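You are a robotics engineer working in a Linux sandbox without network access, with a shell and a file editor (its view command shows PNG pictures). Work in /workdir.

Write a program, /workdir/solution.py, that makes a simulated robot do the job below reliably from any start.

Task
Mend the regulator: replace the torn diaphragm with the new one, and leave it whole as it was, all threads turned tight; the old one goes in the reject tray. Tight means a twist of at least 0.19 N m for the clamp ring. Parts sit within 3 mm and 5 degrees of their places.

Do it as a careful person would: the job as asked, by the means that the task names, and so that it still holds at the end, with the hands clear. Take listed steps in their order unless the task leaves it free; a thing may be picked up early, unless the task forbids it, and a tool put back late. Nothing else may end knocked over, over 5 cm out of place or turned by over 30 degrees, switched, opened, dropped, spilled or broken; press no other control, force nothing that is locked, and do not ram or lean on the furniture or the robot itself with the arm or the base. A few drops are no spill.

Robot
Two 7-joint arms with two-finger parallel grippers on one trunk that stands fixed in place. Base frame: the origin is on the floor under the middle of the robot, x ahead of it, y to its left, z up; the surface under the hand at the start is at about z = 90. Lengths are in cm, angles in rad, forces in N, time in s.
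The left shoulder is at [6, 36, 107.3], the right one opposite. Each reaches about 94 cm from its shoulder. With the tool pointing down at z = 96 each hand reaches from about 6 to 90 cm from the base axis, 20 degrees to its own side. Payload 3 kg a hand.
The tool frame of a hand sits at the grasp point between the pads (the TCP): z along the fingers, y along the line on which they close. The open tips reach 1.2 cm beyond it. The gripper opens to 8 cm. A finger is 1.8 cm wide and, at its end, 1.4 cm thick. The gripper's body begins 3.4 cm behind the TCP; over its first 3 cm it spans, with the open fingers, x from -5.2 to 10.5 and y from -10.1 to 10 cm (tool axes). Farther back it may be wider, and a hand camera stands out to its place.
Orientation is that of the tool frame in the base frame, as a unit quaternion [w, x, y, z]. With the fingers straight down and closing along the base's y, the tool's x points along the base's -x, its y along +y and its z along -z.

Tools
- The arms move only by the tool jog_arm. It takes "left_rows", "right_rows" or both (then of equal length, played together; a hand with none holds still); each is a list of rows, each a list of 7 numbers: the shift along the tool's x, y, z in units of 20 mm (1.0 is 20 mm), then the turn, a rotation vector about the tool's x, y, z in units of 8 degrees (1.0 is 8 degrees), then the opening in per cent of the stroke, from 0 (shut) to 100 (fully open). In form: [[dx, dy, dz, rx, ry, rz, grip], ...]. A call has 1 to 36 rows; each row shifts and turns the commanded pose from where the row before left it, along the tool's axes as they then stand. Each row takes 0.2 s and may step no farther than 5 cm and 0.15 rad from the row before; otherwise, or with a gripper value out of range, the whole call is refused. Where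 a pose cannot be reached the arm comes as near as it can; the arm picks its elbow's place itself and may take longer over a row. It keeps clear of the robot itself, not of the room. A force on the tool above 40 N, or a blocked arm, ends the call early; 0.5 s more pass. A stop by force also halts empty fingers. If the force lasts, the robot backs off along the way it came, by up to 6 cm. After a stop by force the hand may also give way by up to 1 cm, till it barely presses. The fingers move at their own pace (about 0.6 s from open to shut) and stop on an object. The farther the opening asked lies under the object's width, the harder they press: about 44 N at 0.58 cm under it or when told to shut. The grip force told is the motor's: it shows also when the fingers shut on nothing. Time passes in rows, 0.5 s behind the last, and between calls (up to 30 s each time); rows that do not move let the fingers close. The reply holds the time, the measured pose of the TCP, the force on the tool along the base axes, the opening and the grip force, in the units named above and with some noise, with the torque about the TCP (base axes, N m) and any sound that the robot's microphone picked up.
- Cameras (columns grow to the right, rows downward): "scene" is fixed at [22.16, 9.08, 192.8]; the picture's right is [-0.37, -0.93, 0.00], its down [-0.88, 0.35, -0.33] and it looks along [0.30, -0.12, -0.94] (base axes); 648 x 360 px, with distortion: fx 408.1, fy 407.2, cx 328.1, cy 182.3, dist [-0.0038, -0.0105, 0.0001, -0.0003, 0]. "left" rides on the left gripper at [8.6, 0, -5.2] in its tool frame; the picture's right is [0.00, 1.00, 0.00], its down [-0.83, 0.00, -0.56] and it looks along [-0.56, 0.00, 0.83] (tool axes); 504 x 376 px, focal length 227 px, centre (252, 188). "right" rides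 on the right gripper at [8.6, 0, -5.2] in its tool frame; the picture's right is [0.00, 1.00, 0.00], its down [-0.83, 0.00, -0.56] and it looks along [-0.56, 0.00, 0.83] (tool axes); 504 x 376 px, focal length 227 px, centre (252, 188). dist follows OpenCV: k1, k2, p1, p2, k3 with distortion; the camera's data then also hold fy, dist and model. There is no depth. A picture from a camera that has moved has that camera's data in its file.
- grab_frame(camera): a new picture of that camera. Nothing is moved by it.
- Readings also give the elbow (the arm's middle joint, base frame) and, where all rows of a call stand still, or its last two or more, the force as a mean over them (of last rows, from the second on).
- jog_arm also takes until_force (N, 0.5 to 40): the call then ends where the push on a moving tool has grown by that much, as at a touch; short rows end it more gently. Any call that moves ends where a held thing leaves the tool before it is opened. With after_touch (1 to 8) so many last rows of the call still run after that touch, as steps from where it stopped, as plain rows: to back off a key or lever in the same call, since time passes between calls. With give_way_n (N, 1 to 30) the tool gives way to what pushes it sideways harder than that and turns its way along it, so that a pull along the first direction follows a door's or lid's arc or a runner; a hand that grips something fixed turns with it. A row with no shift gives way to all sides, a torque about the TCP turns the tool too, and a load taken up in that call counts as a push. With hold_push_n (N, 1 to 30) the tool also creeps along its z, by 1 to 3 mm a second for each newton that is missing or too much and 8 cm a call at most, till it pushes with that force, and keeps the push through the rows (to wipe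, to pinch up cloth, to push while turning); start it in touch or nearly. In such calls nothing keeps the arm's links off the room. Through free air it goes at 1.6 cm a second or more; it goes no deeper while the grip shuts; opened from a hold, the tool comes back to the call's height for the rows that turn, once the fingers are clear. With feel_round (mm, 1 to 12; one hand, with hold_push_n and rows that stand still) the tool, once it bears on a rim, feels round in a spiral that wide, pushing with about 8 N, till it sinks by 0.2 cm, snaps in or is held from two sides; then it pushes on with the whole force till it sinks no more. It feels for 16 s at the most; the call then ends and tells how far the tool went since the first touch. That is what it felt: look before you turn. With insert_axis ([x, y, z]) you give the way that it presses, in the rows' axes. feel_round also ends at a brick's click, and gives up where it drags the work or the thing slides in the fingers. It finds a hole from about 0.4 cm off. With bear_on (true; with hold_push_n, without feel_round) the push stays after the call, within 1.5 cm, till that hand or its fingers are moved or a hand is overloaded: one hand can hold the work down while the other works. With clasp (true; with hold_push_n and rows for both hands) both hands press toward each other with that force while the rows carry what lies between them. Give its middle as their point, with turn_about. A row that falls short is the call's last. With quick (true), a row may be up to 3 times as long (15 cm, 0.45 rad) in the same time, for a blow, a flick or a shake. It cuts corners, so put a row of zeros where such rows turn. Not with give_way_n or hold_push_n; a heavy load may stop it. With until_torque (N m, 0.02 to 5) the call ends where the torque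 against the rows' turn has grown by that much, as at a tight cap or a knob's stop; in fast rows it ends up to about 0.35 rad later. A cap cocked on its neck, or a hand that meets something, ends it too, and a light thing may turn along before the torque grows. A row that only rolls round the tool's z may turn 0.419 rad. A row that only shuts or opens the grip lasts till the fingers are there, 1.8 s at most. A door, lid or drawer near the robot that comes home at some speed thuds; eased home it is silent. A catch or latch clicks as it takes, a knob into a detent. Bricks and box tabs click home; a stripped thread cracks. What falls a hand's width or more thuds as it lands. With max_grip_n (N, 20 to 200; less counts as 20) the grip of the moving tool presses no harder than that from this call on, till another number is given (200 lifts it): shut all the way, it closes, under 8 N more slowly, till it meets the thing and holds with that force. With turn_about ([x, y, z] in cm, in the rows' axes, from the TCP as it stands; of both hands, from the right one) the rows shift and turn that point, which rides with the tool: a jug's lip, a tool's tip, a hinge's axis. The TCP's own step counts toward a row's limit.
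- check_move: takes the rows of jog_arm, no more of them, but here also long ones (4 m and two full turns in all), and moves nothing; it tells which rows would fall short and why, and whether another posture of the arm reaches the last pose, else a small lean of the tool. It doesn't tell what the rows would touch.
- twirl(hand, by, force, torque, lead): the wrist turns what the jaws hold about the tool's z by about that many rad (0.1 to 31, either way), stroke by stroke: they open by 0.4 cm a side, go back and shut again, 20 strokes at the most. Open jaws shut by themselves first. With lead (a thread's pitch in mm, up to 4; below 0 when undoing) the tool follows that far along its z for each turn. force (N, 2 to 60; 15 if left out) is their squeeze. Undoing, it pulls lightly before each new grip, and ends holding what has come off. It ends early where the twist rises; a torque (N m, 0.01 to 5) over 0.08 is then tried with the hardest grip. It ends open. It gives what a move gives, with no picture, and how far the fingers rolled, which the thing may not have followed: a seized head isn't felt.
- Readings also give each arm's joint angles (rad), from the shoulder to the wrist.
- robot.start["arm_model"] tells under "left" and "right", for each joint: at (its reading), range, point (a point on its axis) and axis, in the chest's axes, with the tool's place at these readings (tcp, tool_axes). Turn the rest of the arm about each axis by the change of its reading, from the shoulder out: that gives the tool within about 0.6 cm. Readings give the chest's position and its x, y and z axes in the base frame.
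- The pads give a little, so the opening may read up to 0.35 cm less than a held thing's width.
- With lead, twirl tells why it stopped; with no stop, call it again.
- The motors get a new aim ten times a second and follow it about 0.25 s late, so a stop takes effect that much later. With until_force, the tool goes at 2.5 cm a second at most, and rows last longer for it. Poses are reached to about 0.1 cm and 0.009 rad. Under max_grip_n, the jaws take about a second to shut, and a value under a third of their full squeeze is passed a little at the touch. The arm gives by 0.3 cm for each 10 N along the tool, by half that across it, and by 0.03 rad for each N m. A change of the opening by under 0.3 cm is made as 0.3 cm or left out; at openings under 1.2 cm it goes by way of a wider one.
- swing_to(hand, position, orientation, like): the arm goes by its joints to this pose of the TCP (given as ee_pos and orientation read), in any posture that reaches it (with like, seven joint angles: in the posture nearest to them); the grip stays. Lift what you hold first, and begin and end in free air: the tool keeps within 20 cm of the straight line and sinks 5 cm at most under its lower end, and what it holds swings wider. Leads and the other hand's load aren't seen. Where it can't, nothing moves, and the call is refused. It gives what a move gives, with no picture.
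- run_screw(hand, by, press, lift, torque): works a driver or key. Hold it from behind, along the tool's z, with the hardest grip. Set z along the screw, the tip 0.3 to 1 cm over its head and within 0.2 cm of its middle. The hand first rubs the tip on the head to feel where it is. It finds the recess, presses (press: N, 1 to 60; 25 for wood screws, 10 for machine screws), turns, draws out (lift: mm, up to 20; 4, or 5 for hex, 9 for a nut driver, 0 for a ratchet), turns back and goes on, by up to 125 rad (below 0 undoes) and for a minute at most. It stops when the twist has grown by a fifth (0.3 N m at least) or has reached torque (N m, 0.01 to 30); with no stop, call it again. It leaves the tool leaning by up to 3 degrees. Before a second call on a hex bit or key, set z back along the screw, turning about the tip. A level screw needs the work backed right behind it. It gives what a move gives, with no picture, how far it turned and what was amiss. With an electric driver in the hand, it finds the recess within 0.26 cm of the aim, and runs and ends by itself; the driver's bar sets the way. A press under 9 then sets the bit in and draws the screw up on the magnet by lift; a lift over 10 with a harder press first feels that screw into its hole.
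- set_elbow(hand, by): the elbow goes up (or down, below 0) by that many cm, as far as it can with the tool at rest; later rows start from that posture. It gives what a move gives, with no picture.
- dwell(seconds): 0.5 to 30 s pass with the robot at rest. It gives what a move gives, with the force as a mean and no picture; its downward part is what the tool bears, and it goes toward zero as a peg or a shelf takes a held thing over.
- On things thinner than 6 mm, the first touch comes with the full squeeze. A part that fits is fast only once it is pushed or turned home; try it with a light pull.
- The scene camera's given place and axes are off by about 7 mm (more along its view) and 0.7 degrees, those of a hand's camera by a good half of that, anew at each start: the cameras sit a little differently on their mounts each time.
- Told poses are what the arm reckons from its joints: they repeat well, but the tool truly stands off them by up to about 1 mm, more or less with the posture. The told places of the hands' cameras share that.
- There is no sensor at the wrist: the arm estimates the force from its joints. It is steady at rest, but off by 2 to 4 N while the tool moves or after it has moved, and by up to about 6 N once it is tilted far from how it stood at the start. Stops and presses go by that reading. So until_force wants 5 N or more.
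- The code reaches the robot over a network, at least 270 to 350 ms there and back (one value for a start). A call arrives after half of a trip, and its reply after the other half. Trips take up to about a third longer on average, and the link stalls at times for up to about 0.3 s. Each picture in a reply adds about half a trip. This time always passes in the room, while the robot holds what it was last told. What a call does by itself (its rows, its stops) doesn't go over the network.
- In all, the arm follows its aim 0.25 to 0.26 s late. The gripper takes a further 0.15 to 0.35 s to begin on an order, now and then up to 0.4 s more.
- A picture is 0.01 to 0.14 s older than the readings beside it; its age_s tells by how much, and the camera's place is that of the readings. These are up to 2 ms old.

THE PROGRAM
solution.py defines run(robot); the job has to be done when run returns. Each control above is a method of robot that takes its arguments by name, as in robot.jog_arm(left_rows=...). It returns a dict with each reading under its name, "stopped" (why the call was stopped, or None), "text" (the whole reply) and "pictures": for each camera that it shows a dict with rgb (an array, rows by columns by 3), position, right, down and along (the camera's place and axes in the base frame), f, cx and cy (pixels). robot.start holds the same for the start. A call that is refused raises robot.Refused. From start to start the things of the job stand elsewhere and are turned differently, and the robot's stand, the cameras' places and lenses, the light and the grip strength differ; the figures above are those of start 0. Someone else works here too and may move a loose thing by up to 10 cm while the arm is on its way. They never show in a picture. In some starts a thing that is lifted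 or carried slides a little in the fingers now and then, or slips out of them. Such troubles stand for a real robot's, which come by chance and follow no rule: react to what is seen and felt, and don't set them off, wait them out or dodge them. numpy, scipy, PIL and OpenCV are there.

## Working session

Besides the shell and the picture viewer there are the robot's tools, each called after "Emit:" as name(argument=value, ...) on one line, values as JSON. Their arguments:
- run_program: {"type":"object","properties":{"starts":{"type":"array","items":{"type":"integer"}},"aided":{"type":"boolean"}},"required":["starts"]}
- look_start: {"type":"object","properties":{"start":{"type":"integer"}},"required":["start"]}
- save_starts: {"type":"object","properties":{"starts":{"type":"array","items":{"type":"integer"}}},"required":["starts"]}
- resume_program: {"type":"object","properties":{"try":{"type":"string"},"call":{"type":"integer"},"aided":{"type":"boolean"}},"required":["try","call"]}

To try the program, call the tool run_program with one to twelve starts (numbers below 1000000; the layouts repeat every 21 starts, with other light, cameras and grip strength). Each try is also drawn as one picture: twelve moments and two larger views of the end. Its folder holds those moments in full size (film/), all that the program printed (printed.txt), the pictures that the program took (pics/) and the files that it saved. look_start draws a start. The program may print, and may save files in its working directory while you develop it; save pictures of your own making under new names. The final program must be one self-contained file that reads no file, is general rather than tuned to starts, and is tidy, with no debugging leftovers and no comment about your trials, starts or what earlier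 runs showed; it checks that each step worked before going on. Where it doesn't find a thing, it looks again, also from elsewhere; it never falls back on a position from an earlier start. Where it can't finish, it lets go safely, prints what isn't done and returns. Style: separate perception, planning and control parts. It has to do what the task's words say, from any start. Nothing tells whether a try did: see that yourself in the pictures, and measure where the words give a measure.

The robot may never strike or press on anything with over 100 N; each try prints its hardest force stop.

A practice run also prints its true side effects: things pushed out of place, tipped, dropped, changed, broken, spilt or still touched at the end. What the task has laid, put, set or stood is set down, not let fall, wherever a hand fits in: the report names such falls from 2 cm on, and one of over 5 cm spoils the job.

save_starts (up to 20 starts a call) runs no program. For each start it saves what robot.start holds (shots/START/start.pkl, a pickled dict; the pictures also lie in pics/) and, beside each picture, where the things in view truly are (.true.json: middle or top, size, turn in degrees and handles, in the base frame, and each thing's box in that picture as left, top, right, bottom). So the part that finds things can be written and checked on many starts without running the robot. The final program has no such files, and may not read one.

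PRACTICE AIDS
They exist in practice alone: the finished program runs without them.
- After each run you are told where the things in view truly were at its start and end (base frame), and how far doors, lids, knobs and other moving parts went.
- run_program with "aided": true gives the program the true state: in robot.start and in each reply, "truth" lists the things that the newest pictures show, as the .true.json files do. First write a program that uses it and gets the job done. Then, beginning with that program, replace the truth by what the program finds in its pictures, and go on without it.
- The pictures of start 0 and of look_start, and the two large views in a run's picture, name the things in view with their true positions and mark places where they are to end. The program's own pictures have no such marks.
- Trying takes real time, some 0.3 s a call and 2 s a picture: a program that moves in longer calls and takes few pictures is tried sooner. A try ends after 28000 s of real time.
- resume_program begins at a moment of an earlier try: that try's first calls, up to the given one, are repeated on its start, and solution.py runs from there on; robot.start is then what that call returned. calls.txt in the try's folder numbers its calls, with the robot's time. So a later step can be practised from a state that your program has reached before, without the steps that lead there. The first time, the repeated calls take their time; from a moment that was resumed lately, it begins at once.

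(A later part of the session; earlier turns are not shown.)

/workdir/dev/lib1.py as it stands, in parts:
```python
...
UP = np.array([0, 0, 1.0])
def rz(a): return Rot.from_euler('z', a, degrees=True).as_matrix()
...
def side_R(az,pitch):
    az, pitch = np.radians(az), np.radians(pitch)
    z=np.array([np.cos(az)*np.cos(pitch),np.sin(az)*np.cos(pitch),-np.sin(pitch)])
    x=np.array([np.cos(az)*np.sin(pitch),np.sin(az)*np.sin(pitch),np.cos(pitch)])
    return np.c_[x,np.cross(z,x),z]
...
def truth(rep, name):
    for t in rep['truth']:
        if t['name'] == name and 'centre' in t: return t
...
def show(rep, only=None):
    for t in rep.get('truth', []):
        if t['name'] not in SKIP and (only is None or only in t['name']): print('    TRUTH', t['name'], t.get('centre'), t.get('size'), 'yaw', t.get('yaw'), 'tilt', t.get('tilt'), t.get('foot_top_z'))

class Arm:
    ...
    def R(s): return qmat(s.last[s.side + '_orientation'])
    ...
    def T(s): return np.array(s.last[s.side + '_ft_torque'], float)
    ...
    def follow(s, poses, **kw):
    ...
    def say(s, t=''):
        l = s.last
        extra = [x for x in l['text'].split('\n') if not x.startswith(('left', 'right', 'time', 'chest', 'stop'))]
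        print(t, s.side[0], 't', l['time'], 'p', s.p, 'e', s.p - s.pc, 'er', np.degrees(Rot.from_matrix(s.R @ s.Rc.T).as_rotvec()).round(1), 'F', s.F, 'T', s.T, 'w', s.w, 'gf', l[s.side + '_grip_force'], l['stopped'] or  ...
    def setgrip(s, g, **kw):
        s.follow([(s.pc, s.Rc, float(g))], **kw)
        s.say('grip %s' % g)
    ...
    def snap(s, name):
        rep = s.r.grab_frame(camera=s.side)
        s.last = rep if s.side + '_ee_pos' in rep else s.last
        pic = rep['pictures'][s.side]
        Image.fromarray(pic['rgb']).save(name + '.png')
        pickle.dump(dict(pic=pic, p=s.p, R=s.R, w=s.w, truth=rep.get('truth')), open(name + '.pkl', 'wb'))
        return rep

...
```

```bash
cd /workdir; ls; ls dev runs; cat dev/lib1.py
```

```text
dev
pics
runs
shots
solution.py
start0
dev:
e1.py
e10.py
e11.py
e2.py
e3.py
e4.py
e5.py
e6.py
e7.py
e8.py
e9.py
kin.py
kin2.py
lib0.py
lib1.py
mont.py

runs:
003_start12
004_start0
005_start0
006_start0
007_start0
008_start0
009_start0
010_start0
011_start0
012_start0
013_start0
014_start0
015_start0
import numpy as np, cv2, pickle
from scipy.spatial.transform import Rotation as Rot
from PIL import Image
np.set_printoptions(precision=2, suppress=True, linewidth=200)
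DOWN = np.diag([-1.0, 1.0, -1.0])
UP = np.array([0, 0, 1.0])
def rz(a): return Rot.from_euler('z', a, degrees=True).as_matrix()
def ry(a): return Rot.from_euler('y', a, degrees=True).as_matrix()
def rx(a): return Rot.from_euler('x', a, degrees=True).as_matrix()
def qmat(q): return Rot.from_quat([q[1], q[2], q[3], q[0]]).as_matrix()
CAM_P = np.array([8.6, 0, -5.2])
CAM_A = np.array([-0.563, 0, 0.8264])
def top_R(az, tilt=0): return rz(az) @ ry(-tilt) @ DOWN
def side_R(az,pitch):
    az, pitch = np.radians(az), np.radians(pitch)
    z=np.array([np.cos(az)*np.cos(pitch),np.sin(az)*np.cos(pitch),-np.sin(pitch)])
    x=np.array([np.cos(az)*np.sin(pitch),np.sin(az)*np.sin(pitch),np.cos(pitch)])
    return np.c_[x,np.cross(z,x),z]
def quat(R):
    q = Rot.from_matrix(R).as_quat(); return [float(q[3]), float(q[0]), float(q[1]), float(q[2])]
def path_rows(p0, R0, poses):
    out = []
    for p, R, g in poses:
        d = np.round(R0.T @ (p - p0), 2)
        rv = np.round(Rot.from_matrix(R0.T @ R).as_rotvec(), 4)
        out.append([float(v) for v in (*(d / 2.0), *(np.degrees(rv) / 8.0), g)])
        p0, R0 = p0 + R0 @ d, R0 @ Rot.from_rotvec(rv).as_matrix()
    return out, p0, R0
def truth(rep, name):
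    for t in rep['truth']:
        if t['name'] == name and 'centre' in t: return t
SKIP = ('leaflet', 'reject tray', 'cylinder piston', 'brass test block', 'height gauge slider', 'first cupboard right door')
def show(rep, only=None):
    for t in rep.get('truth', []):
        if t['name'] not in SKIP and (only is None or only in t['name']): print('    TRUTH', t['name'], t.get('centre'), t.get('size'), 'yaw', t.get('yaw'), 'tilt', t.get('tilt'), t.get('foot_top_z'))

class Arm:
    def __init__(s, robot, side):
        s.r, s.side = robot, side
        s.last = robot.start
        s.grip = 100.0 if s.w > 7.9 else (0.0 if robot.start[side + '_grip_force'] > 5 else s.w / 0.08)
        s.sync()
    def sync(s): s.pc, s.Rc = s.p, s.R
    @property
    def p(s): return np.array(s.last[s.side + '_ee_pos'], float)
    @property
    def R(s): return qmat(s.last[s.side + '_orientation'])
    @property
    def F(s): return np.array(s.last[s.side + '_force'], float)
    @property
    def T(s): return np.array(s.last[s.side + '_ft_torque'], float)
    @property
    def w(s): return s.last[s.side + '_gripper_width']
    def line(s, p, R, step=3.0, turn=0.13):
        p0, R0 = s.pc, s.Rc
        rv = Rot.from_matrix(R0.T @ R).as_rotvec()
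        n = max(1, int(np.ceil(np.linalg.norm(p - p0) / step)), int(np.ceil(np.linalg.norm(rv) / turn)))
        return [(p0 + (p - p0) * i / n, R0 @ Rot.from_rotvec(rv * i / n).as_matrix(), s.grip) for i in range(1, n + 1)]
    def follow(s, poses, **kw):
        for i in range(0, len(poses), 36):
            part = poses[i:i + 36]
            rows, s.pc, s.Rc = path_rows(s.pc, s.Rc, part)
            s.last = s.r.jog_arm(**{s.side + '_rows': rows}, **kw)
            s.grip = part[-1][2]
            if s.last['stopped']:
                s.sync(); break
        return s.last
    def go(s, p, R=None, step=3.0, turn=0.13, still=0, tag='go', **kw):
        R = s.Rc if R is None else R
        p = np.array(p, float)
        s.follow(s.line(p, R, step, turn) + [(p, R, s.grip)] * still, **kw)
        s.say(tag)
        return s.last
    def swing(s, p, R, like):
        s.last = s.r.swing_to(hand=s.side, position=[float(v) for v in p], orientation=quat(R), like=like)
        s.pc, s.Rc = np.array(p, float), R
        s.say('swing')
    def say(s, t=''):
        l = s.last
        extra = [x for x in l['text'].split('\n') if not x.startswith(('left', 'right', 'time', 'chest', 'stop'))]
        print(t, s.side[0], 't', l['time'], 'p', s.p, 'e', s.p - s.pc, 'er', np.degrees(Rot.from_matrix(s.R @ s.Rc.T).as_rotvec()).round(1), 'F', s.F, 'T', s.T, 'w', s.w, 'gf', l[s.side + '_grip_force'], l['stopped'] or '', extra or '')
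    def setgrip(s, g, **kw):
        s.follow([(s.pc, s.Rc, float(g))], **kw)
        s.say('grip %s' % g)
    def look_at(s, target, dist, R):
        cam = np.array(target, float) - R @ CAM_A * dist
        return s.go(cam - R @ CAM_P, R)
    def snap(s, name):
        rep = s.r.grab_frame(camera=s.side)
        s.last = rep if s.side + '_ee_pos' in rep else s.last
        pic = rep['pictures'][s.side]
        Image.fromarray(pic['rgb']).save(name + '.png')
        pickle.dump(dict(pic=pic, p=s.p, R=s.R, w=s.w, truth=rep.get('truth')), open(name + '.pkl', 'wb'))
        return rep

def views(b, name, c, vs=((0, 0, 13), (0, 40, 13)), up=108):
    for i, (az, tilt, d) in enumerate(vs):
        R = top_R(az, tilt)
        p = np.array(c) - R @ CAM_A * d - R @ CAM_P
        b.go([p[0], p[1], up], R)
        b.go(p, R)
        rep = b.snap('%s%d' % (name, i))
        b.go([p[0], p[1], up], R)
    show(rep)
def pick(b, xy, z, up=108, R=DOWN):
    b.go([*xy, up], R)
    b.go([*xy, z], R, step=1.5)
    b.setgrip(0, max_grip_n=200)
    b.go([*xy, z + 3], step=0.7)
    b.go([*xy, up], step=1.5)
def put(b, xy, z, up=108, g=55, R=DOWN):
    b.go([*xy, up], R, step=2)
    b.go([*xy, z + 2], step=2)
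    b.go([*xy, z], step=0.3, until_force=7)
    b.setgrip(g)
    show(b.snap('x'))
    b.go([*xy, up], step=2)
```

```bash
cd /workdir; cat dev/e11.py; cat dev/kin.py; cat dev/mont.py; tail -30 runs/015_start0/printed.txt; tail -5 runs/015_start0/calls.txt
```

```text
def run(robot):
    b = Arm(robot, 'right')
    b.pc, b.Rc, b.grip = np.array([60, -3, 108.]), DOWN, 55
    Arm.say = lambda s, t='': None
    xy = np.array((59.8, -42.1))
    b.go([*xy, 108], DOWN)
    for az in (0, 7, 15):
      for z in (92.6, 91.8):
        for force in (200, 20):
          for rep in range(2):
            b.go([*xy, z], top_R(az), step=1.5)
            b.setgrip(0, max_grip_n=force)
            w0 = b.w; z0 = b.p[2]
            b.go([*xy, z + 2], step=0.5, still=8)
            t = truth(b.snap('x'), 'wide spring')
            slid = b.p[2] - t['foot_top_z'][0] - (z0 - 90)
            print('az', az, 'z', z, 'f', force, 'slid %.2f' % slid, 'w', w0, b.w, 'tilt', t['tilt'], 'yaw', t['yaw'], 'off', np.array(t['centre'][:2]) - b.p[:2], b.last['stopped'])
            b.go([*xy, z + max(slid, 0) + 0.03], step=0.4)
            b.setgrip(50)
            xy = np.array(t['centre'][:2])
import numpy as np, pickle
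from scipy.spatial.transform import Rotation as Rot
from scipy.optimize import least_squares
from lib0 import *
S=pickle.load(open('/workdir/shots/0/start.pkl','rb'))
class Chain:
    def __init__(s,side):
        m=S['arm_model'][side]
        s.at=np.array(m['at']); s.rng=np.array(m['range']); s.pt=np.array(m['point'])+[0,0,107.3]; s.ax=np.array(m['axis']); s.ax/=np.linalg.norm(s.ax,axis=1)[:,None]
        s.tcp=np.array(m['tcp'])+[0,0,107.3]; s.R0=np.array(m['tool_axes']).T
    def fk(s,q):
        R=np.eye(3); t=np.zeros(3); pts=[]; axs=[]
        for i in range(7):
            pts.append(R@s.pt[i]+t); axs.append(R@s.ax[i])
            Ri=cv2.Rodrigues(s.ax[i]*(q[i]-s.at[i]))[0]
            t=t+R@(s.pt[i]-Ri@s.pt[i]); R=R@Ri
        return R@s.tcp+t, R@s.R0, np.array(pts), np.array(axs)
    def ik(s,p,R,q,it=60):
        q=q.copy()
        for _ in range(it):
            P,RR,pts,axs=s.fk(q)
            e=np.r_[(p-P)/30,cv2.Rodrigues(R@RR.T)[0].ravel()]
            if np.linalg.norm(e)<1e-4: return q,True
            J=np.vstack([np.cross(axs,P-pts).T/30,axs.T])
            dq=J.T@np.linalg.solve(J@J.T+1e-3*np.eye(6),e)
            dq*=min(1,0.4/np.abs(dq).max())
            q=np.clip(q+dq,s.rng[:,0],s.rng[:,1])
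        return q,False
def side_R(az,pitch):
    z=np.array([np.cos(az)*np.cos(pitch),np.sin(az)*np.cos(pitch),-np.sin(pitch)])
    x=np.array([np.cos(az)*np.sin(pitch),np.sin(az)*np.sin(pitch),np.cos(pitch)])
    return np.c_[x,np.cross(z,x),z]
if __name__=='__main__':
  np.set_printoptions(precision=2,suppress=True,linewidth=150)
  for side,sg in (('left',-1),('right',1)):
    c=Chain(side)
    for reg in ([60,-3],[60,-13],[60,2],[70,7],[75,-8]):
        p=np.r_[reg,98.8]
        # from vertical rolled posture, tilt to mid azimuth, then sweep
        for q7 in (-2.9,):
            az0=sg*np.radians(35)
            q,ok=c.ik(p+[-10,-sg*10,20],side_R(az0,np.pi/2),np.array([.4,0,.1,1.8,0,1.3,q7]))
            for ph in np.linspace(np.pi/2,np.radians(25),10): q,ok=c.ik(p+[-10,-sg*10,20],side_R(az0,ph),q)
            for k in np.linspace(1,0,8): q,ok=c.ik(p+k*np.array([-10,-sg*10,20]),side_R(az0,np.radians(25)),q)
            print(side,reg,ok,q)
            for d in (-1,1):
                qq=q.copy()
                for a in range(0,90,5):
                    q2,ok=c.ik(p,side_R(az0+d*np.radians(a),np.radians(25)),qq)
                    if not ok: break
                    qq=q2
                    if a in (40,): print('     az',round(np.degrees(az0)+d*a),qq,'elb',c.fk(qq)[2][3],'wr',c.fk(qq)[2][5])
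                print('   limit',round(np.degrees(az0)+d*a),qq)
import sys
from PIL import Image
out=sys.argv[1]; cols=int(sys.argv[2]); sc=float(sys.argv[3]); rot=int(sys.argv[4]); fs=sys.argv[5:]
ims=[Image.open(f).convert('RGB').rotate(rot) for f in fs]
w,h=int(ims[0].width*sc),int(ims[0].height*sc)
W=Image.new('RGB',(w*cols,h*((len(ims)+cols-1)//cols)))
for i,m in enumerate(ims): W.paste(m.resize((w,h),Image.LANCZOS),((i%cols)*w,(i//cols)*h))
W.save(out)
    TRUTH clamp ring [60.0, -25.0, 90.7] [6.0, 6.0, 1.5] yaw -49.0 tilt 0 [90.0, 91.5]
    TRUTH torn diaphragm [48.0, -10.0, 90.9] [4.4, 4.4, 1.9] yaw 0.0 tilt 0 [90.0, 91.9]
spring plate hold [ -6.11 -30.23] 18.549999999999997
  off (0.12, 0) left 0.40 r t 1198.0 p [ 60.14  -2.95 102.6 ] e [0.02 0.05 0.45] er [ 0.  -0.3  0.1] F [-2.  -4.   5.9] T [ 0.18 -0.11  0.22] w 0.0 gf 32.7  
  off (0, 0.2) left 0.39 r t 1202.4 p [ 60.03  -2.82 102.59] e [0. 0. 0.] er [0. 0. 0.] F [-0.5 -0.5  1.5] T [-0.08 -0.19  0.26] w 0.0 gf 32.6 stopped in row 5 (right hand): the force on the tool changed by as much as was asked; the commanded pose now lies on the row's line, as far along as the tool got 
  off (0, -0.3) left 0.41 r t 1206.7 p [ 59.95  -3.26 102.61] e [0. 0. 0.] er [0. 0. 0.] F [-1.8 -0.6  0.5] T [-0.06 -0.27  0.25] w 0.0 gf 32.4 stopped in row 5 (right hand): the force on the tool changed by as much as was asked; the commanded pose now lies on the row's line, as far along as the tool got 
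  off (0, 0) left 0.40 r t 1210.9 p [ 60.    -3.02 102.6 ] e [0. 0. 0.] er [0. 0. 0.] F [ 1.3 -0.7  1.5] T [ 0.01 -0.04  0.13] w 0.0 gf 32.5 stopped in row 5 (right hand): the force on the tool changed by as much as was asked; the commanded pose now lies on the row's line, as far along as the tool got 
    TRUTH new diaphragm [60.0, -3.0, 98.5] [4.4, 4.4, 1.9] yaw 63.0 tilt 0 [97.6, 99.5]
    TRUTH thin spring [60.0, -3.0, 99.8] [1.5, 1.5, 3.1] yaw -90.0 tilt 0 [98.2, 101.4]
    TRUTH wide spring [60.0, -3.0, 99.7] [2.7, 2.7, 3.4] yaw -97.0 tilt 0 [98.0, 101.4]
    TRUTH spring plate [53.9, -33.2, 91.0] [2.7, 2.7, 2.0] yaw -90.0 tilt 29 [89.5, 92.6]
    TRUTH regulator bonnet [60.0, -25.0, 94.1] [4.5, 4.5, 8.3] yaw -97.0 tilt 0 [90.0, 98.3]
    TRUTH clamp ring [60.0, -25.0, 90.7] [6.0, 6.0, 1.5] yaw -49.0 tilt 0 [90.0, 91.5]
    TRUTH torn diaphragm [48.0, -10.0, 90.9] [4.4, 4.4, 1.9] yaw 0.0 tilt 0 [90.0, 91.9]
regulator bonnet hold [0.06 0.02] 5.25
  off (0.12, 0) left 0.00 r t 1237.8 p [ 60.13  -3.   103.1 ] e [0.01 0.   0.05] er [-0.  -0.1 -0.3] F [-0.6 -1.7  1. ] T [ 0.13 -0.06  0.12] w 3.7 gf 43.6  
  off (0, 0.22) left -0.03 r t 1247.0 p [ 60.03  -2.94 103.07] e [ 0.03 -0.16  0.02] er [-0.1 -0.  -0.3] F [-1.3 -4.  -0.6] T [-0.07  0.09  0.12] w 3.7 gf 43.4  
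  off (0, 0) left -0.06 r t 1256.1 p [ 60.06  -3.   103.04] e [ 0.06  0.   -0.01] er [-0.  -0.1 -0.3] F [-0.9 -1.   0.5] T [ 0.06 -0.06  0.24] w 3.7 gf 43.6  
    TRUTH new diaphragm [60.0, -3.0, 98.5] [4.4, 4.4, 1.9] yaw 63.0 tilt 0 [97.6, 99.5]
    TRUTH thin spring [60.0, -3.0, 99.8] [1.5, 1.5, 3.1] yaw -90.0 tilt 0 [98.2, 101.4]
    TRUTH wide spring [60.1, -2.9, 99.7] [2.7, 2.7, 3.4] yaw -97.0 tilt 0 [98.0, 101.4]
    TRUTH spring plate [53.9, -33.3, 91.0] [2.7, 2.7, 2.0] yaw -90.0 tilt 29 [89.5, 92.6]
    TRUTH regulator bonnet [60.1, -3.0, 102.0] [4.5, 4.5, 8.3] yaw -96.0 tilt 0 [97.8, 106.1]
    TRUTH clamp ring [60.0, -3.0, 98.9] [6.0, 6.0, 1.5] yaw -39.0 tilt 0 [98.1, 99.6]
    TRUTH torn diaphragm [48.0, -10.0, 90.9] [4.4, 4.4, 1.9] yaw 0.0 tilt 0 [90.0, 91.9]
    TRUTH wide spring [60.1, -2.9, 99.7] [2.7, 2.7, 3.4] yaw -97.0 tilt 0 [98.0, 101.4]
    TRUTH spring plate [53.9, -33.3, 91.0] [2.7, 2.7, 2.0] yaw -90.0 tilt 29 [89.5, 92.6]
    TRUTH regulator bonnet [60.1, -3.0, 102.0] [4.5, 4.5, 8.3] yaw -96.0 tilt 0 [97.8, 106.1]
    TRUTH clamp ring [60.0, -3.0, 98.9] [6.0, 6.0, 1.5] yaw -39.0 tilt 0 [98.1, 99.6]
    TRUTH torn diaphragm [48.0, -10.0, 90.9] [4.4, 4.4, 1.9] yaw 0.0 tilt 0 [90.0, 91.9]
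599 1267.4 s jog_arm
600 1270.7 s swing_to
601 1272.7 s jog_arm
602 1276.1 s jog_arm
603 1276.4 s grab_frame
```

View /workdir/start0/pics/000_scene.png

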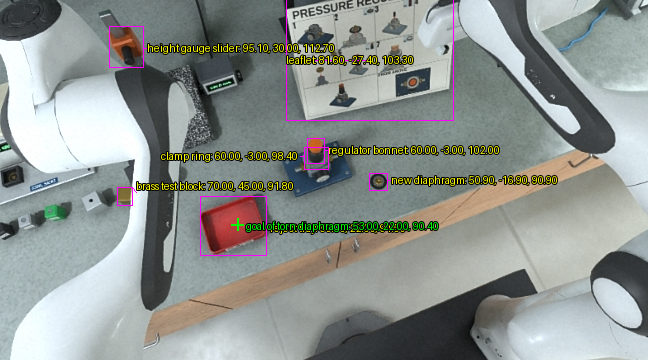

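```bash
cd /workdir; cat dev/e4.py | head -60; ls runs/015_start0; grep -n "side_R" dev/e*.py | head -20
```

```text
def run(robot):
    a = Arm(robot, 'left'); b = Arm(robot, 'right')
    a.grip = 90
    c = np.array([60, -3, 98.9])
    def at(az, dz=0, g=None): return (c + UP * dz - side_R(az, 25)[:, 2] * 0.34, side_R(az, 25), a.grip if g is None else g)
    az = 45
    for k in range(16):
        a.follow([at(x) for x in np.linspace(az, -20, 13)[1:]]); a.say('back')
        a.setgrip(0, max_grip_n=25)
        a.follow([at(x) for x in np.linspace(-20, 50, 13)[1:]]); a.say('turn')
        az = 50
        F0 = a.F
        a.follow([at(50, 0.15), at(50, 0.3), at(50, 0.3), at(50, 0.3)]); a.say('pull')
        show(b.snap('r%d' % k), 'ring')
        if a.F[2] - F0[2] > -3 and a.F[2] > -3: break
        a.follow([at(50)])
        a.setgrip(90)
    show(b.snap('rend'))
calls.txt
film
film.png
pics
printed.txt
solution.py
x.pkl
x.png
dev/e2.py:17:    R = side_R(20, 25)
dev/e2.py:28:        poses = [(c - side_R(az, 25)[:, 2] * 0.34, side_R(az, 25), 100) for az in azs]
dev/e3.py:6:    R = side_R(20, 25)
dev/e3.py:9:    def at(az, dz=0, g=None): return (c + UP * dz - side_R(az, 25)[:, 2] * 0.34, side_R(az, 25), a.grip if g is None else g)
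dev/e4.py:5:    def at(az, dz=0, g=None): return (c + UP * dz - side_R(az, 25)[:, 2] * 0.34, side_R(az, 25), a.grip if g is None else g)
dev/e5.py:7:    def at(az, dz=0, g=None): return (c + UP * dz - side_R(az, 25)[:, 2] * 0.34, side_R(az, 25), a.grip if g is None else g)
dev/e5.py:16:    R = side_R(50, 25)
dev/e9.py:27:    R = side_R(20, 25)
```

```bash
cd /workdir; cat > dev/e12.py <<'EOF'
def run(robot):
    a = Arm(robot, 'left')
    a.grip = 90
    c = np.array([60, -3, 99.2])
    def at(az, dz=0, g=None): return (c + UP * dz - side_R(az, 25)[:, 2] * 0.34, side_R(az, 25), a.grip if g is None else g)
    a.pc, a.Rc = at(20)[:2]
    az = 20
    for k in range(19):
        a.follow([at(x) for x in np.linspace(az, 50, 13)[1:]])
        a.follow([at(50)] * 2); T0 = a.T[2]
        a.setgrip(0, max_grip_n=25)
        poses = [at(x, -0.15 * (50 - x) / 360 - 0.05) for x in np.linspace(50, -20, 13)[1:]]
        a.follow(poses, until_torque=0.25); a.say('turn T0 %.2f' % T0)
        z = a.Rc[:, 2]; az = np.degrees(np.arctan2(z[1], z[0]))
        stopped = a.last['stopped']
        rep = a.snap('r%d' % k); show(rep, 'ring'); show(rep, 'bonnet')
        t = truth(rep, 'clamp ring')
        if stopped:
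            a.last = robot.dwell(seconds=0.5); a.say('dwell')
            if t['foot_top_z'][0] < 97.75: break
        a.setgrip(90)
        c[2] = t['foot_top_z'][0] + 1.1
EOF
cat dev/lib1.py dev/e12.py > solution.py
```

```text
(no output)
```

Emit:
resume_program(try="015_start0", call=603, aided=true)

```text
start 0: the program ran to its end; ended at 1463 s after 96 calls; force stops 0; side effects: reg ring is still touched; picture: runs/016_start0/film.png
truly, at the start (base frame, cm): new diaphragm middle [50.9, -16.9, 90.9], turned 58.0 degrees; regulator bonnet middle [60.0, -3.0, 102.0], turned -90.0 degrees; clamp ring middle [60.0, -3.0, 98.4], turned -90.0 degrees; reject tray top [53.0, 22.0, 90.4], turned -90.0 degrees; height gauge slider middle [95.1, 30.0, 112.7], slid to 0.0 (shut 0.0, open 12.9); leaflet middle [81.6, -27.4, 103.3], turned -97.0 degrees; reject tray middle [53.0, 22.0, 91.5], turned -90.0 degrees; cylinder piston middle [71.0, 34.0, 91.5], turned -90.0 degrees; brass test block middle [70.0, 45.0, 91.8], turned -110.0 degrees
truly, at the end (base frame, cm): regulator bonnet middle [60.0, -3.0, 102.0], turned -97.0 degrees; clamp ring middle [60.0, -3.0, 98.4], turned -41.0 degrees; torn diaphragm middle [48.0, -10.0, 90.9], turned 0.0 degrees; reject tray top [53.0, 22.0, 90.4], turned -90.0 degrees; reject tray middle [53.0, 22.0, 91.5], turned -90.0 degrees; leaflet middle [81.6, -27.4, 103.3], turned -97.0 degrees; cylinder piston middle [71.0, 34.0, 91.5], turned -90.0 degrees
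truly, parts that move: height gauge slider slides from 0 (shut) to 129 (open) mm: 0 at the start, 0 to 0 on the way, 0 at the end; first cupboard right door turns from 0 (shut) to 100 (open) degrees: 0 at the start, 0 to 0 on the way, 0 at the end
[0.01 0.01 0.1 ] er [-0.  -0.2 -0.2] F [ 3.2 -1.9  4.8] T [-0.1  -0.12 -0.25] w 5.96 gf 22.4  
    TRUTH thin spring [60.0, -3.0, 99.8] [1.5, 1.5, 3.1] yaw -90.0 tilt 0 [98.2, 101.4]
    TRUTH wide spring [60.0, -3.1, 99.7] [2.7, 2.7, 3.4] yaw -97.0 tilt 2 [98.0, 101.5]
    TRUTH spring plate [60.0, -2.9, 101.9] [2.7, 2.7, 2.0] yaw -89.0 tilt 2 [100.8, 102.9]
    TRUTH clamp ring [60.0, -3.0, 98.5] [6.0, 6.0, 1.5] yaw 48.0 tilt 0 [97.7, 99.2]
    TRUTH regulator bonnet [60.0, -3.0, 102.0] [4.5, 4.5, 8.3] yaw -97.0 tilt 0 [97.8, 106.1]
grip 90 l t 1440.8 p [59.7  -2.87 98.94] e [-0.01  0.03  0.08] er [ 0.  -0.1 -0.2] F [ 0.9 -0.3 -0.1] T [-0.04  0.04 -0.21] w 7.25 gf 0.0  
grip 0 l t 1447.2 p [59.83 -3.22 99.01] e [0.03 0.02 0.07] er [ 0.1  0.1 -0.1] F [-0.7 -1.5  0.2] T [ 0.17 -0.15 -0.01] w 5.96 gf 21.4  
turn T0 0.04 l t 1450.4 p [59.76 -2.9  98.99] e [ 0.05 -0.    0.12] er [ 0.  -0.  -0.2] F [ 4.8 -0.4  3.9] T [-0.09 -0.1  -0.38] w 5.96 gf 21.3  
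    TRUTH thin spring [60.0, -3.0, 99.8] [1.5, 1.5, 3.1] yaw -90.0 tilt 0 [98.2, 101.4]
    TRUTH wide spring [60.0, -3.1, 99.7] [2.7, 2.7, 3.4] yaw -97.0 tilt 2 [98.0, 101.5]
    TRUTH spring plate [60.0, -2.9, 101.9] [2.7, 2.7, 2.0] yaw -89.0 tilt 2 [100.8, 102.9]
    TRUTH clamp ring [60.0, -3.0, 98.4] [6.0, 6.0, 1.5] yaw -22.0 tilt 0 [97.7, 99.2]
    TRUTH regulator bonnet [60.0, -3.0, 102.0] [4.5, 4.5, 8.3] yaw -97.0 tilt 0 [97.8, 106.1]
grip 90 l t 1452.9 p [59.75 -2.89 98.98] e [0.04 0.01 0.11] er [ 0.  -0.  -0.2] F [ 2.9  0.6 -1.1] T [-0.05 -0.07 -0.33] w 7.25 gf 0.1  
grip 0 l t 1459.3 p [59.81 -3.25 98.97] e [ 0.01 -0.01  0.02] er [ 0.1 -0.1  0.1] F [-0.5  0.3  0.9] T [-0.06  0.06  0.  ] w 5.96 gf 21.7  
turn T0 -0.03 l t 1461.0 p [59.75 -3.17 98.96] e [0. 0. 0.] er [0. 0. 0.] F [-1.7  1.5  1. ] T [-0.01 -0.08 -0.05] w 5.96 gf 21.2 stopped in row 5 (left hand): the torque grew by the amount asked; the commanded pose is now the measured one 
    TRUTH thin spring [60.0, -3.0, 99.8] [1.5, 1.5, 3.1] yaw -90.0 tilt 0 [98.2, 101.4]
    TRUTH wide spring [60.0, -3.1, 99.7] [2.7, 2.7, 3.4] yaw -97.0 tilt 2 [98.0, 101.5]
    TRUTH spring plate [60.0, -2.9, 101.9] [2.7, 2.7, 2.0] yaw -89.0 tilt 2 [100.8, 102.9]
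    TRUTH clamp ring [60.0, -3.0, 98.4] [6.0, 6.0, 1.5] yaw -41.0 tilt 0 [97.7, 99.2]
    TRUTH regulator bonnet [60.0, -3.0, 102.0] [4.5, 4.5, 8.3] yaw -97.0 tilt 0 [97.8, 106.1]
dwell l t 1463.0 p [59.75 -3.17 98.96] e [0. 0. 0.] er [0. 0. 0.] F [-0.8  1.3  0.2] T [ 0.04 -0.08 -0.05] w 5.96 gf 21.4
```

```bash
cd /workdir; grep -E "^turn|clamp|dwell" runs/016_start0/printed.txt | cut -c1-230; grep bonnet runs/016_start0/printed.txt | cut -c1-120 | uniq
```

```text
turn T0 0.00 l t 1283.0 p [59.63 -2.86 99.36] e [-0.08  0.04  0.09] er [-0.1 -0.2  0. ] F [-0.6  2.2  0.3] T [-0.03 -0.19 -0.24] w 5.96 gf 21.1  
    TRUTH clamp ring [60.0, -3.0, 98.9] [6.0, 6.0, 1.5] yaw -120.0 tilt 0 [98.1, 99.6]
turn T0 0.14 l t 1294.9 p [59.75 -2.91 99.36] e [ 0.04 -0.01  0.1 ] er [ 0.  -0.3 -0. ] F [ 4.5 -0.1  0.6] T [-0.04 -0.03 -0.15] w 5.96 gf 22.2  
    TRUTH clamp ring [60.0, -3.0, 98.8] [6.0, 6.0, 1.5] yaw 171.0 tilt 0 [98.1, 99.6]
turn T0 0.01 l t 1306.5 p [59.71 -2.87 99.38] e [0.   0.03 0.11] er [-0.1 -0.1 -0.1] F [ 4.  -1.1  4.4] T [-0.2  -0.04 -0.26] w 5.96 gf 21.5  
    TRUTH clamp ring [60.0, -3.0, 98.8] [6.0, 6.0, 1.5] yaw 101.0 tilt 0 [98.0, 99.5]
turn T0 0.09 l t 1318.6 p [59.73 -2.88 99.24] e [0.02 0.02 0.08] er [ 0.1 -0.3 -0.1] F [ 2.1 -0.5 -0.5] T [-0.02 -0.09 -0.08] w 5.92 gf 21.9  
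    TRUTH clamp ring [60.0, -3.0, 98.8] [6.0, 6.0, 1.5] yaw 30.0 tilt 0 [98.0, 99.5]
turn T0 0.12 l t 1330.3 p [59.69 -2.87 99.28] e [-0.02  0.03  0.12] er [ 0.  -0.3 -0. ] F [ 3.9 -4.1  4.7] T [-0.05 -0.05 -0.1 ] w 5.92 gf 25.4  
    TRUTH clamp ring [60.0, -3.0, 98.7] [6.0, 6.0, 1.5] yaw -40.0 tilt 0 [98.0, 99.5]
turn T0 0.04 l t 1342.4 p [59.71 -2.87 99.25] e [-0.    0.03  0.08] er [-0.  -0.  -0.4] F [2.7 0.1 0. ] T [-0.06 -0.1  -0.11] w 5.96 gf 21.5  
    TRUTH clamp ring [60.0, -3.0, 98.7] [6.0, 6.0, 1.5] yaw -110.0 tilt 0 [98.0, 99.5]
turn T0 -0.03 l t 1354.0 p [59.7  -2.89 99.24] e [-0.01  0.01  0.08] er [ 0.2 -0.3 -0.1] F [3.2 1.9 0.6] T [-0.12 -0.1  -0.1 ] w 5.92 gf 25.7  
    TRUTH clamp ring [60.0, -3.0, 98.7] [6.0, 6.0, 1.5] yaw 180.0 tilt 0 [97.9, 99.4]
turn T0 0.03 l t 1365.5 p [59.7  -2.87 99.2 ] e [-0.02  0.02  0.13] er [ 0.1  0.1 -0. ] F [ 3.5 -1.9  5.4] T [-0.03 -0.08 -0.15] w 5.92 gf 21.1  
    TRUTH clamp ring [60.0, -3.0, 98.6] [6.0, 6.0, 1.5] yaw 110.0 tilt 0 [97.9, 99.4]
turn T0 -0.11 l t 1377.5 p [59.69 -2.87 99.19] e [-0.02  0.03  0.13] er [ 0.1 -0.  -0. ] F [ 4.3 -2.5  4.9] T [-0.01 -0.09 -0.11] w 5.96 gf 25.5  
    TRUTH clamp ring [60.0, -3.0, 98.6] [6.0, 6.0, 1.5] yaw 39.0 tilt 0 [97.9, 99.4]
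turn T0 0.16 l t 1390.0 p [59.72 -2.88 99.15] e [0.01 0.02 0.09] er [ 0.  -0.1 -0.2] F [1.7 0.7 1. ] T [ 0.03 -0.17 -0.09] w 5.96 gf 22.8  
    TRUTH clamp ring [60.0, -3.0, 98.6] [6.0, 6.0, 1.5] yaw -31.0 tilt 0 [97.8, 99.3]
turn T0 0.11 l t 1401.9 p [59.72 -2.88 99.03] e [0.01 0.02 0.06] er [ 0.1 -0.  -0.3] F [2.8 2.3 1.4] T [-0.01 -0.05 -0.31] w 5.96 gf 21.8  
    TRUTH clamp ring [60.0, -3.0, 98.6] [6.0, 6.0, 1.5] yaw -101.0 tilt 0 [97.8, 99.3]
turn T0 0.05 l t 1413.6 p [59.72 -2.89 99.07] e [0.01 0.01 0.11] er [-0.1 -0.1 -0.1] F [1.8 0.6 3.1] T [ 0.02 -0.01 -0.13] w 5.92 gf 21.0  
    TRUTH clamp ring [60.0, -3.0, 98.5] [6.0, 6.0, 1.5] yaw -172.0 tilt 0 [97.8, 99.3]
turn T0 0.01 l t 1425.7 p [59.74 -2.9  99.06] e [ 0.03 -0.    0.09] er [ 0.2 -0.1 -0.2] F [ 6.  -1.2  0.5] T [ 0.04 -0.01 -0.07] w 5.92 gf 21.6  
    TRUTH clamp ring [60.0, -3.0, 98.5] [6.0, 6.0, 1.5] yaw 118.0 tilt 0 [97.7, 99.3]
turn T0 0.10 l t 1438.4 p [59.72 -2.89 98.96] e [0.01 0.01 0.1 ] er [-0.  -0.2 -0.2] F [ 3.2 -1.9  4.8] T [-0.1  -0.12 -0.25] w 5.96 gf 22.4  
    TRUTH clamp ring [60.0, -3.0, 98.5] [6.0, 6.0, 1.5] yaw 48.0 tilt 0 [97.7, 99.2]
turn T0 0.04 l t 1450.4 p [59.76 -2.9  98.99] e [ 0.05 -0.    0.12] er [ 0.  -0.  -0.2] F [ 4.8 -0.4  3.9] T [-0.09 -0.1  -0.38] w 5.96 gf 21.3  
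    TRUTH clamp ring [60.0, -3.0, 98.4] [6.0, 6.0, 1.5] yaw -22.0 tilt 0 [97.7, 99.2]
turn T0 -0.03 l t 1461.0 p [59.75 -3.17 98.96] e [0. 0. 0.] er [0. 0. 0.] F [-1.7  1.5  1. ] T [-0.01 -0.08 -0.05] w 5.96 gf 21.2 stopped in row 5 (left hand): the torque grew by the amount asked; the commanded pose is now the mea
    TRUTH clamp ring [60.0, -3.0, 98.4] [6.0, 6.0, 1.5] yaw -41.0 tilt 0 [97.7, 99.2]
dwell l t 1463.0 p [59.75 -3.17 98.96] e [0. 0. 0.] er [0. 0. 0.] F [-0.8  1.3  0.2] T [ 0.04 -0.08 -0.05] w 5.96 gf 21.4  
    TRUTH regulator bonnet [60.0, -3.0, 102.0] [4.5, 4.5, 8.3] yaw -97.0 tilt 0 [97.8, 106.1]
```

View /workdir/runs/016_start0/film.png

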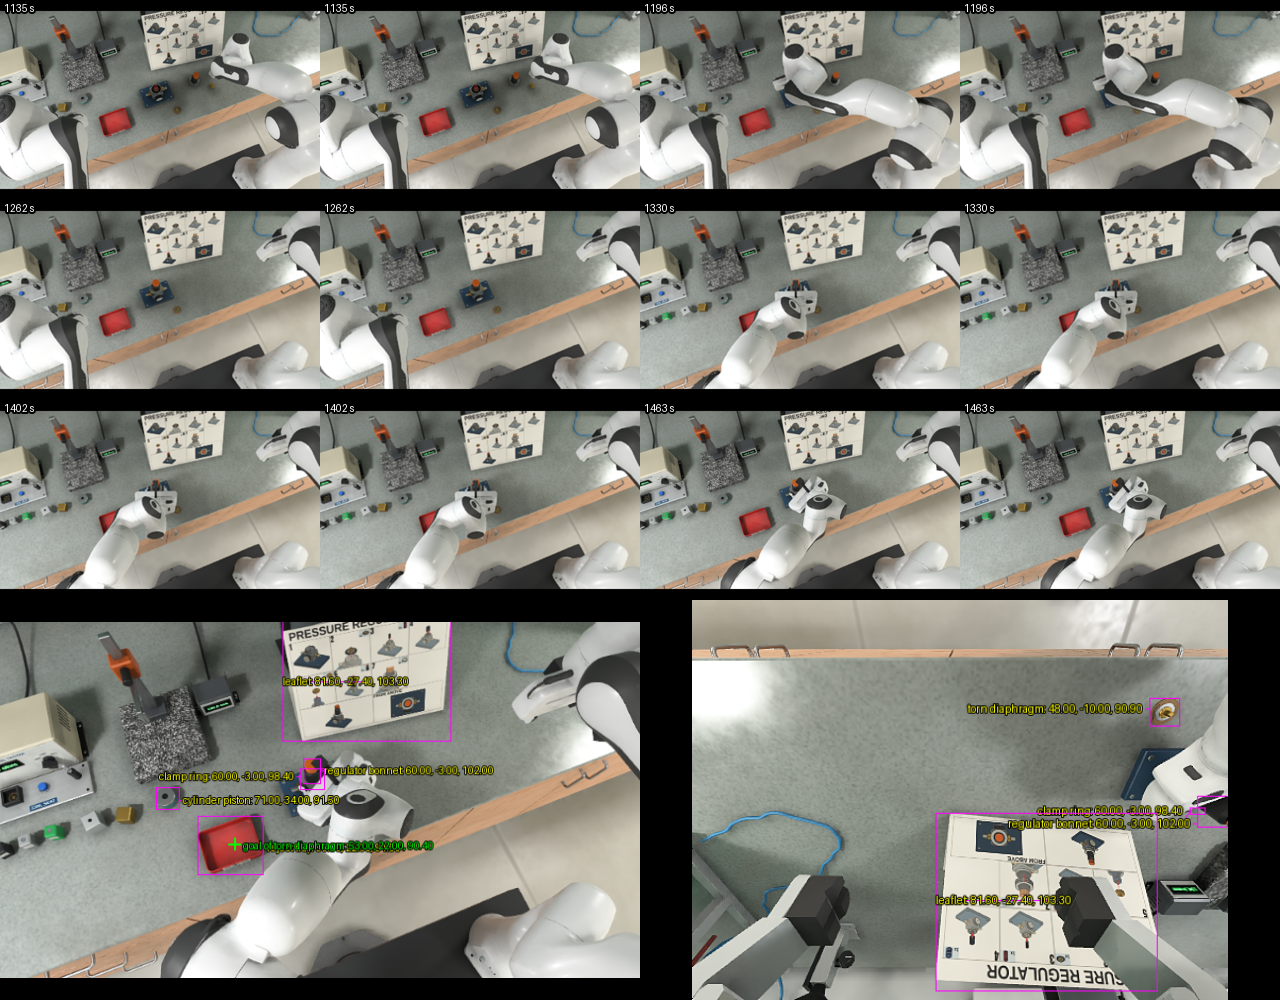

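```bash
cd /workdir; tail -6 runs/016_start0/calls.txt; cat > dev/e13.py <<'EOF'
def run(robot):
    a = Arm(robot, 'left')
    a.grip = 0
    c = a.p + a.R[:, 2] * 0.34
    z = a.R[:, 2]; az0 = np.degrees(np.arctan2(z[1], z[0]))
    print(c, az0)
    R0 = a.R; p0 = a.p
    def at(d, g=None): return (c + rz(d) @ (p0 - c), rz(d) @ R0, a.grip if g is None else g)
    def rd(t):
        a.last = robot.dwell(seconds=0.6)
        z = a.R[:, 2]
        rep = robot.grab_frame(camera='left')
        print(t, 'az %.2f' % (np.degrees(np.arctan2(z[1], z[0])) - az0), 'T', a.T, 'F', a.F, 'yaw', truth(rep, 'clamp ring')['yaw'], [x for x in a.last['text'].split('\n') if not x.startswith(('left', 'right', 'time', 'chest', 'stop'))], snd)
    for d in list(np.arange(0, -8.1, -0.5)) + list(np.arange(-7, 14, 1.0)):
        a.follow([at(d)] * 2)
        snd = [x for x in a.last['text'].split('\n') if not x.startswith(('left', 'right', 'time', 'chest'))]
        rd('d %.1f' % d)
EOF
cat dev/lib1.py dev/e13.py > solution.py
```

```text
694 1456.2 s jog_arm
695 1457.4 s jog_arm
696 1459.3 s jog_arm
697 1461.0 s jog_arm
698 1461.4 s grab_frame
699 1463.0 s dwell
```

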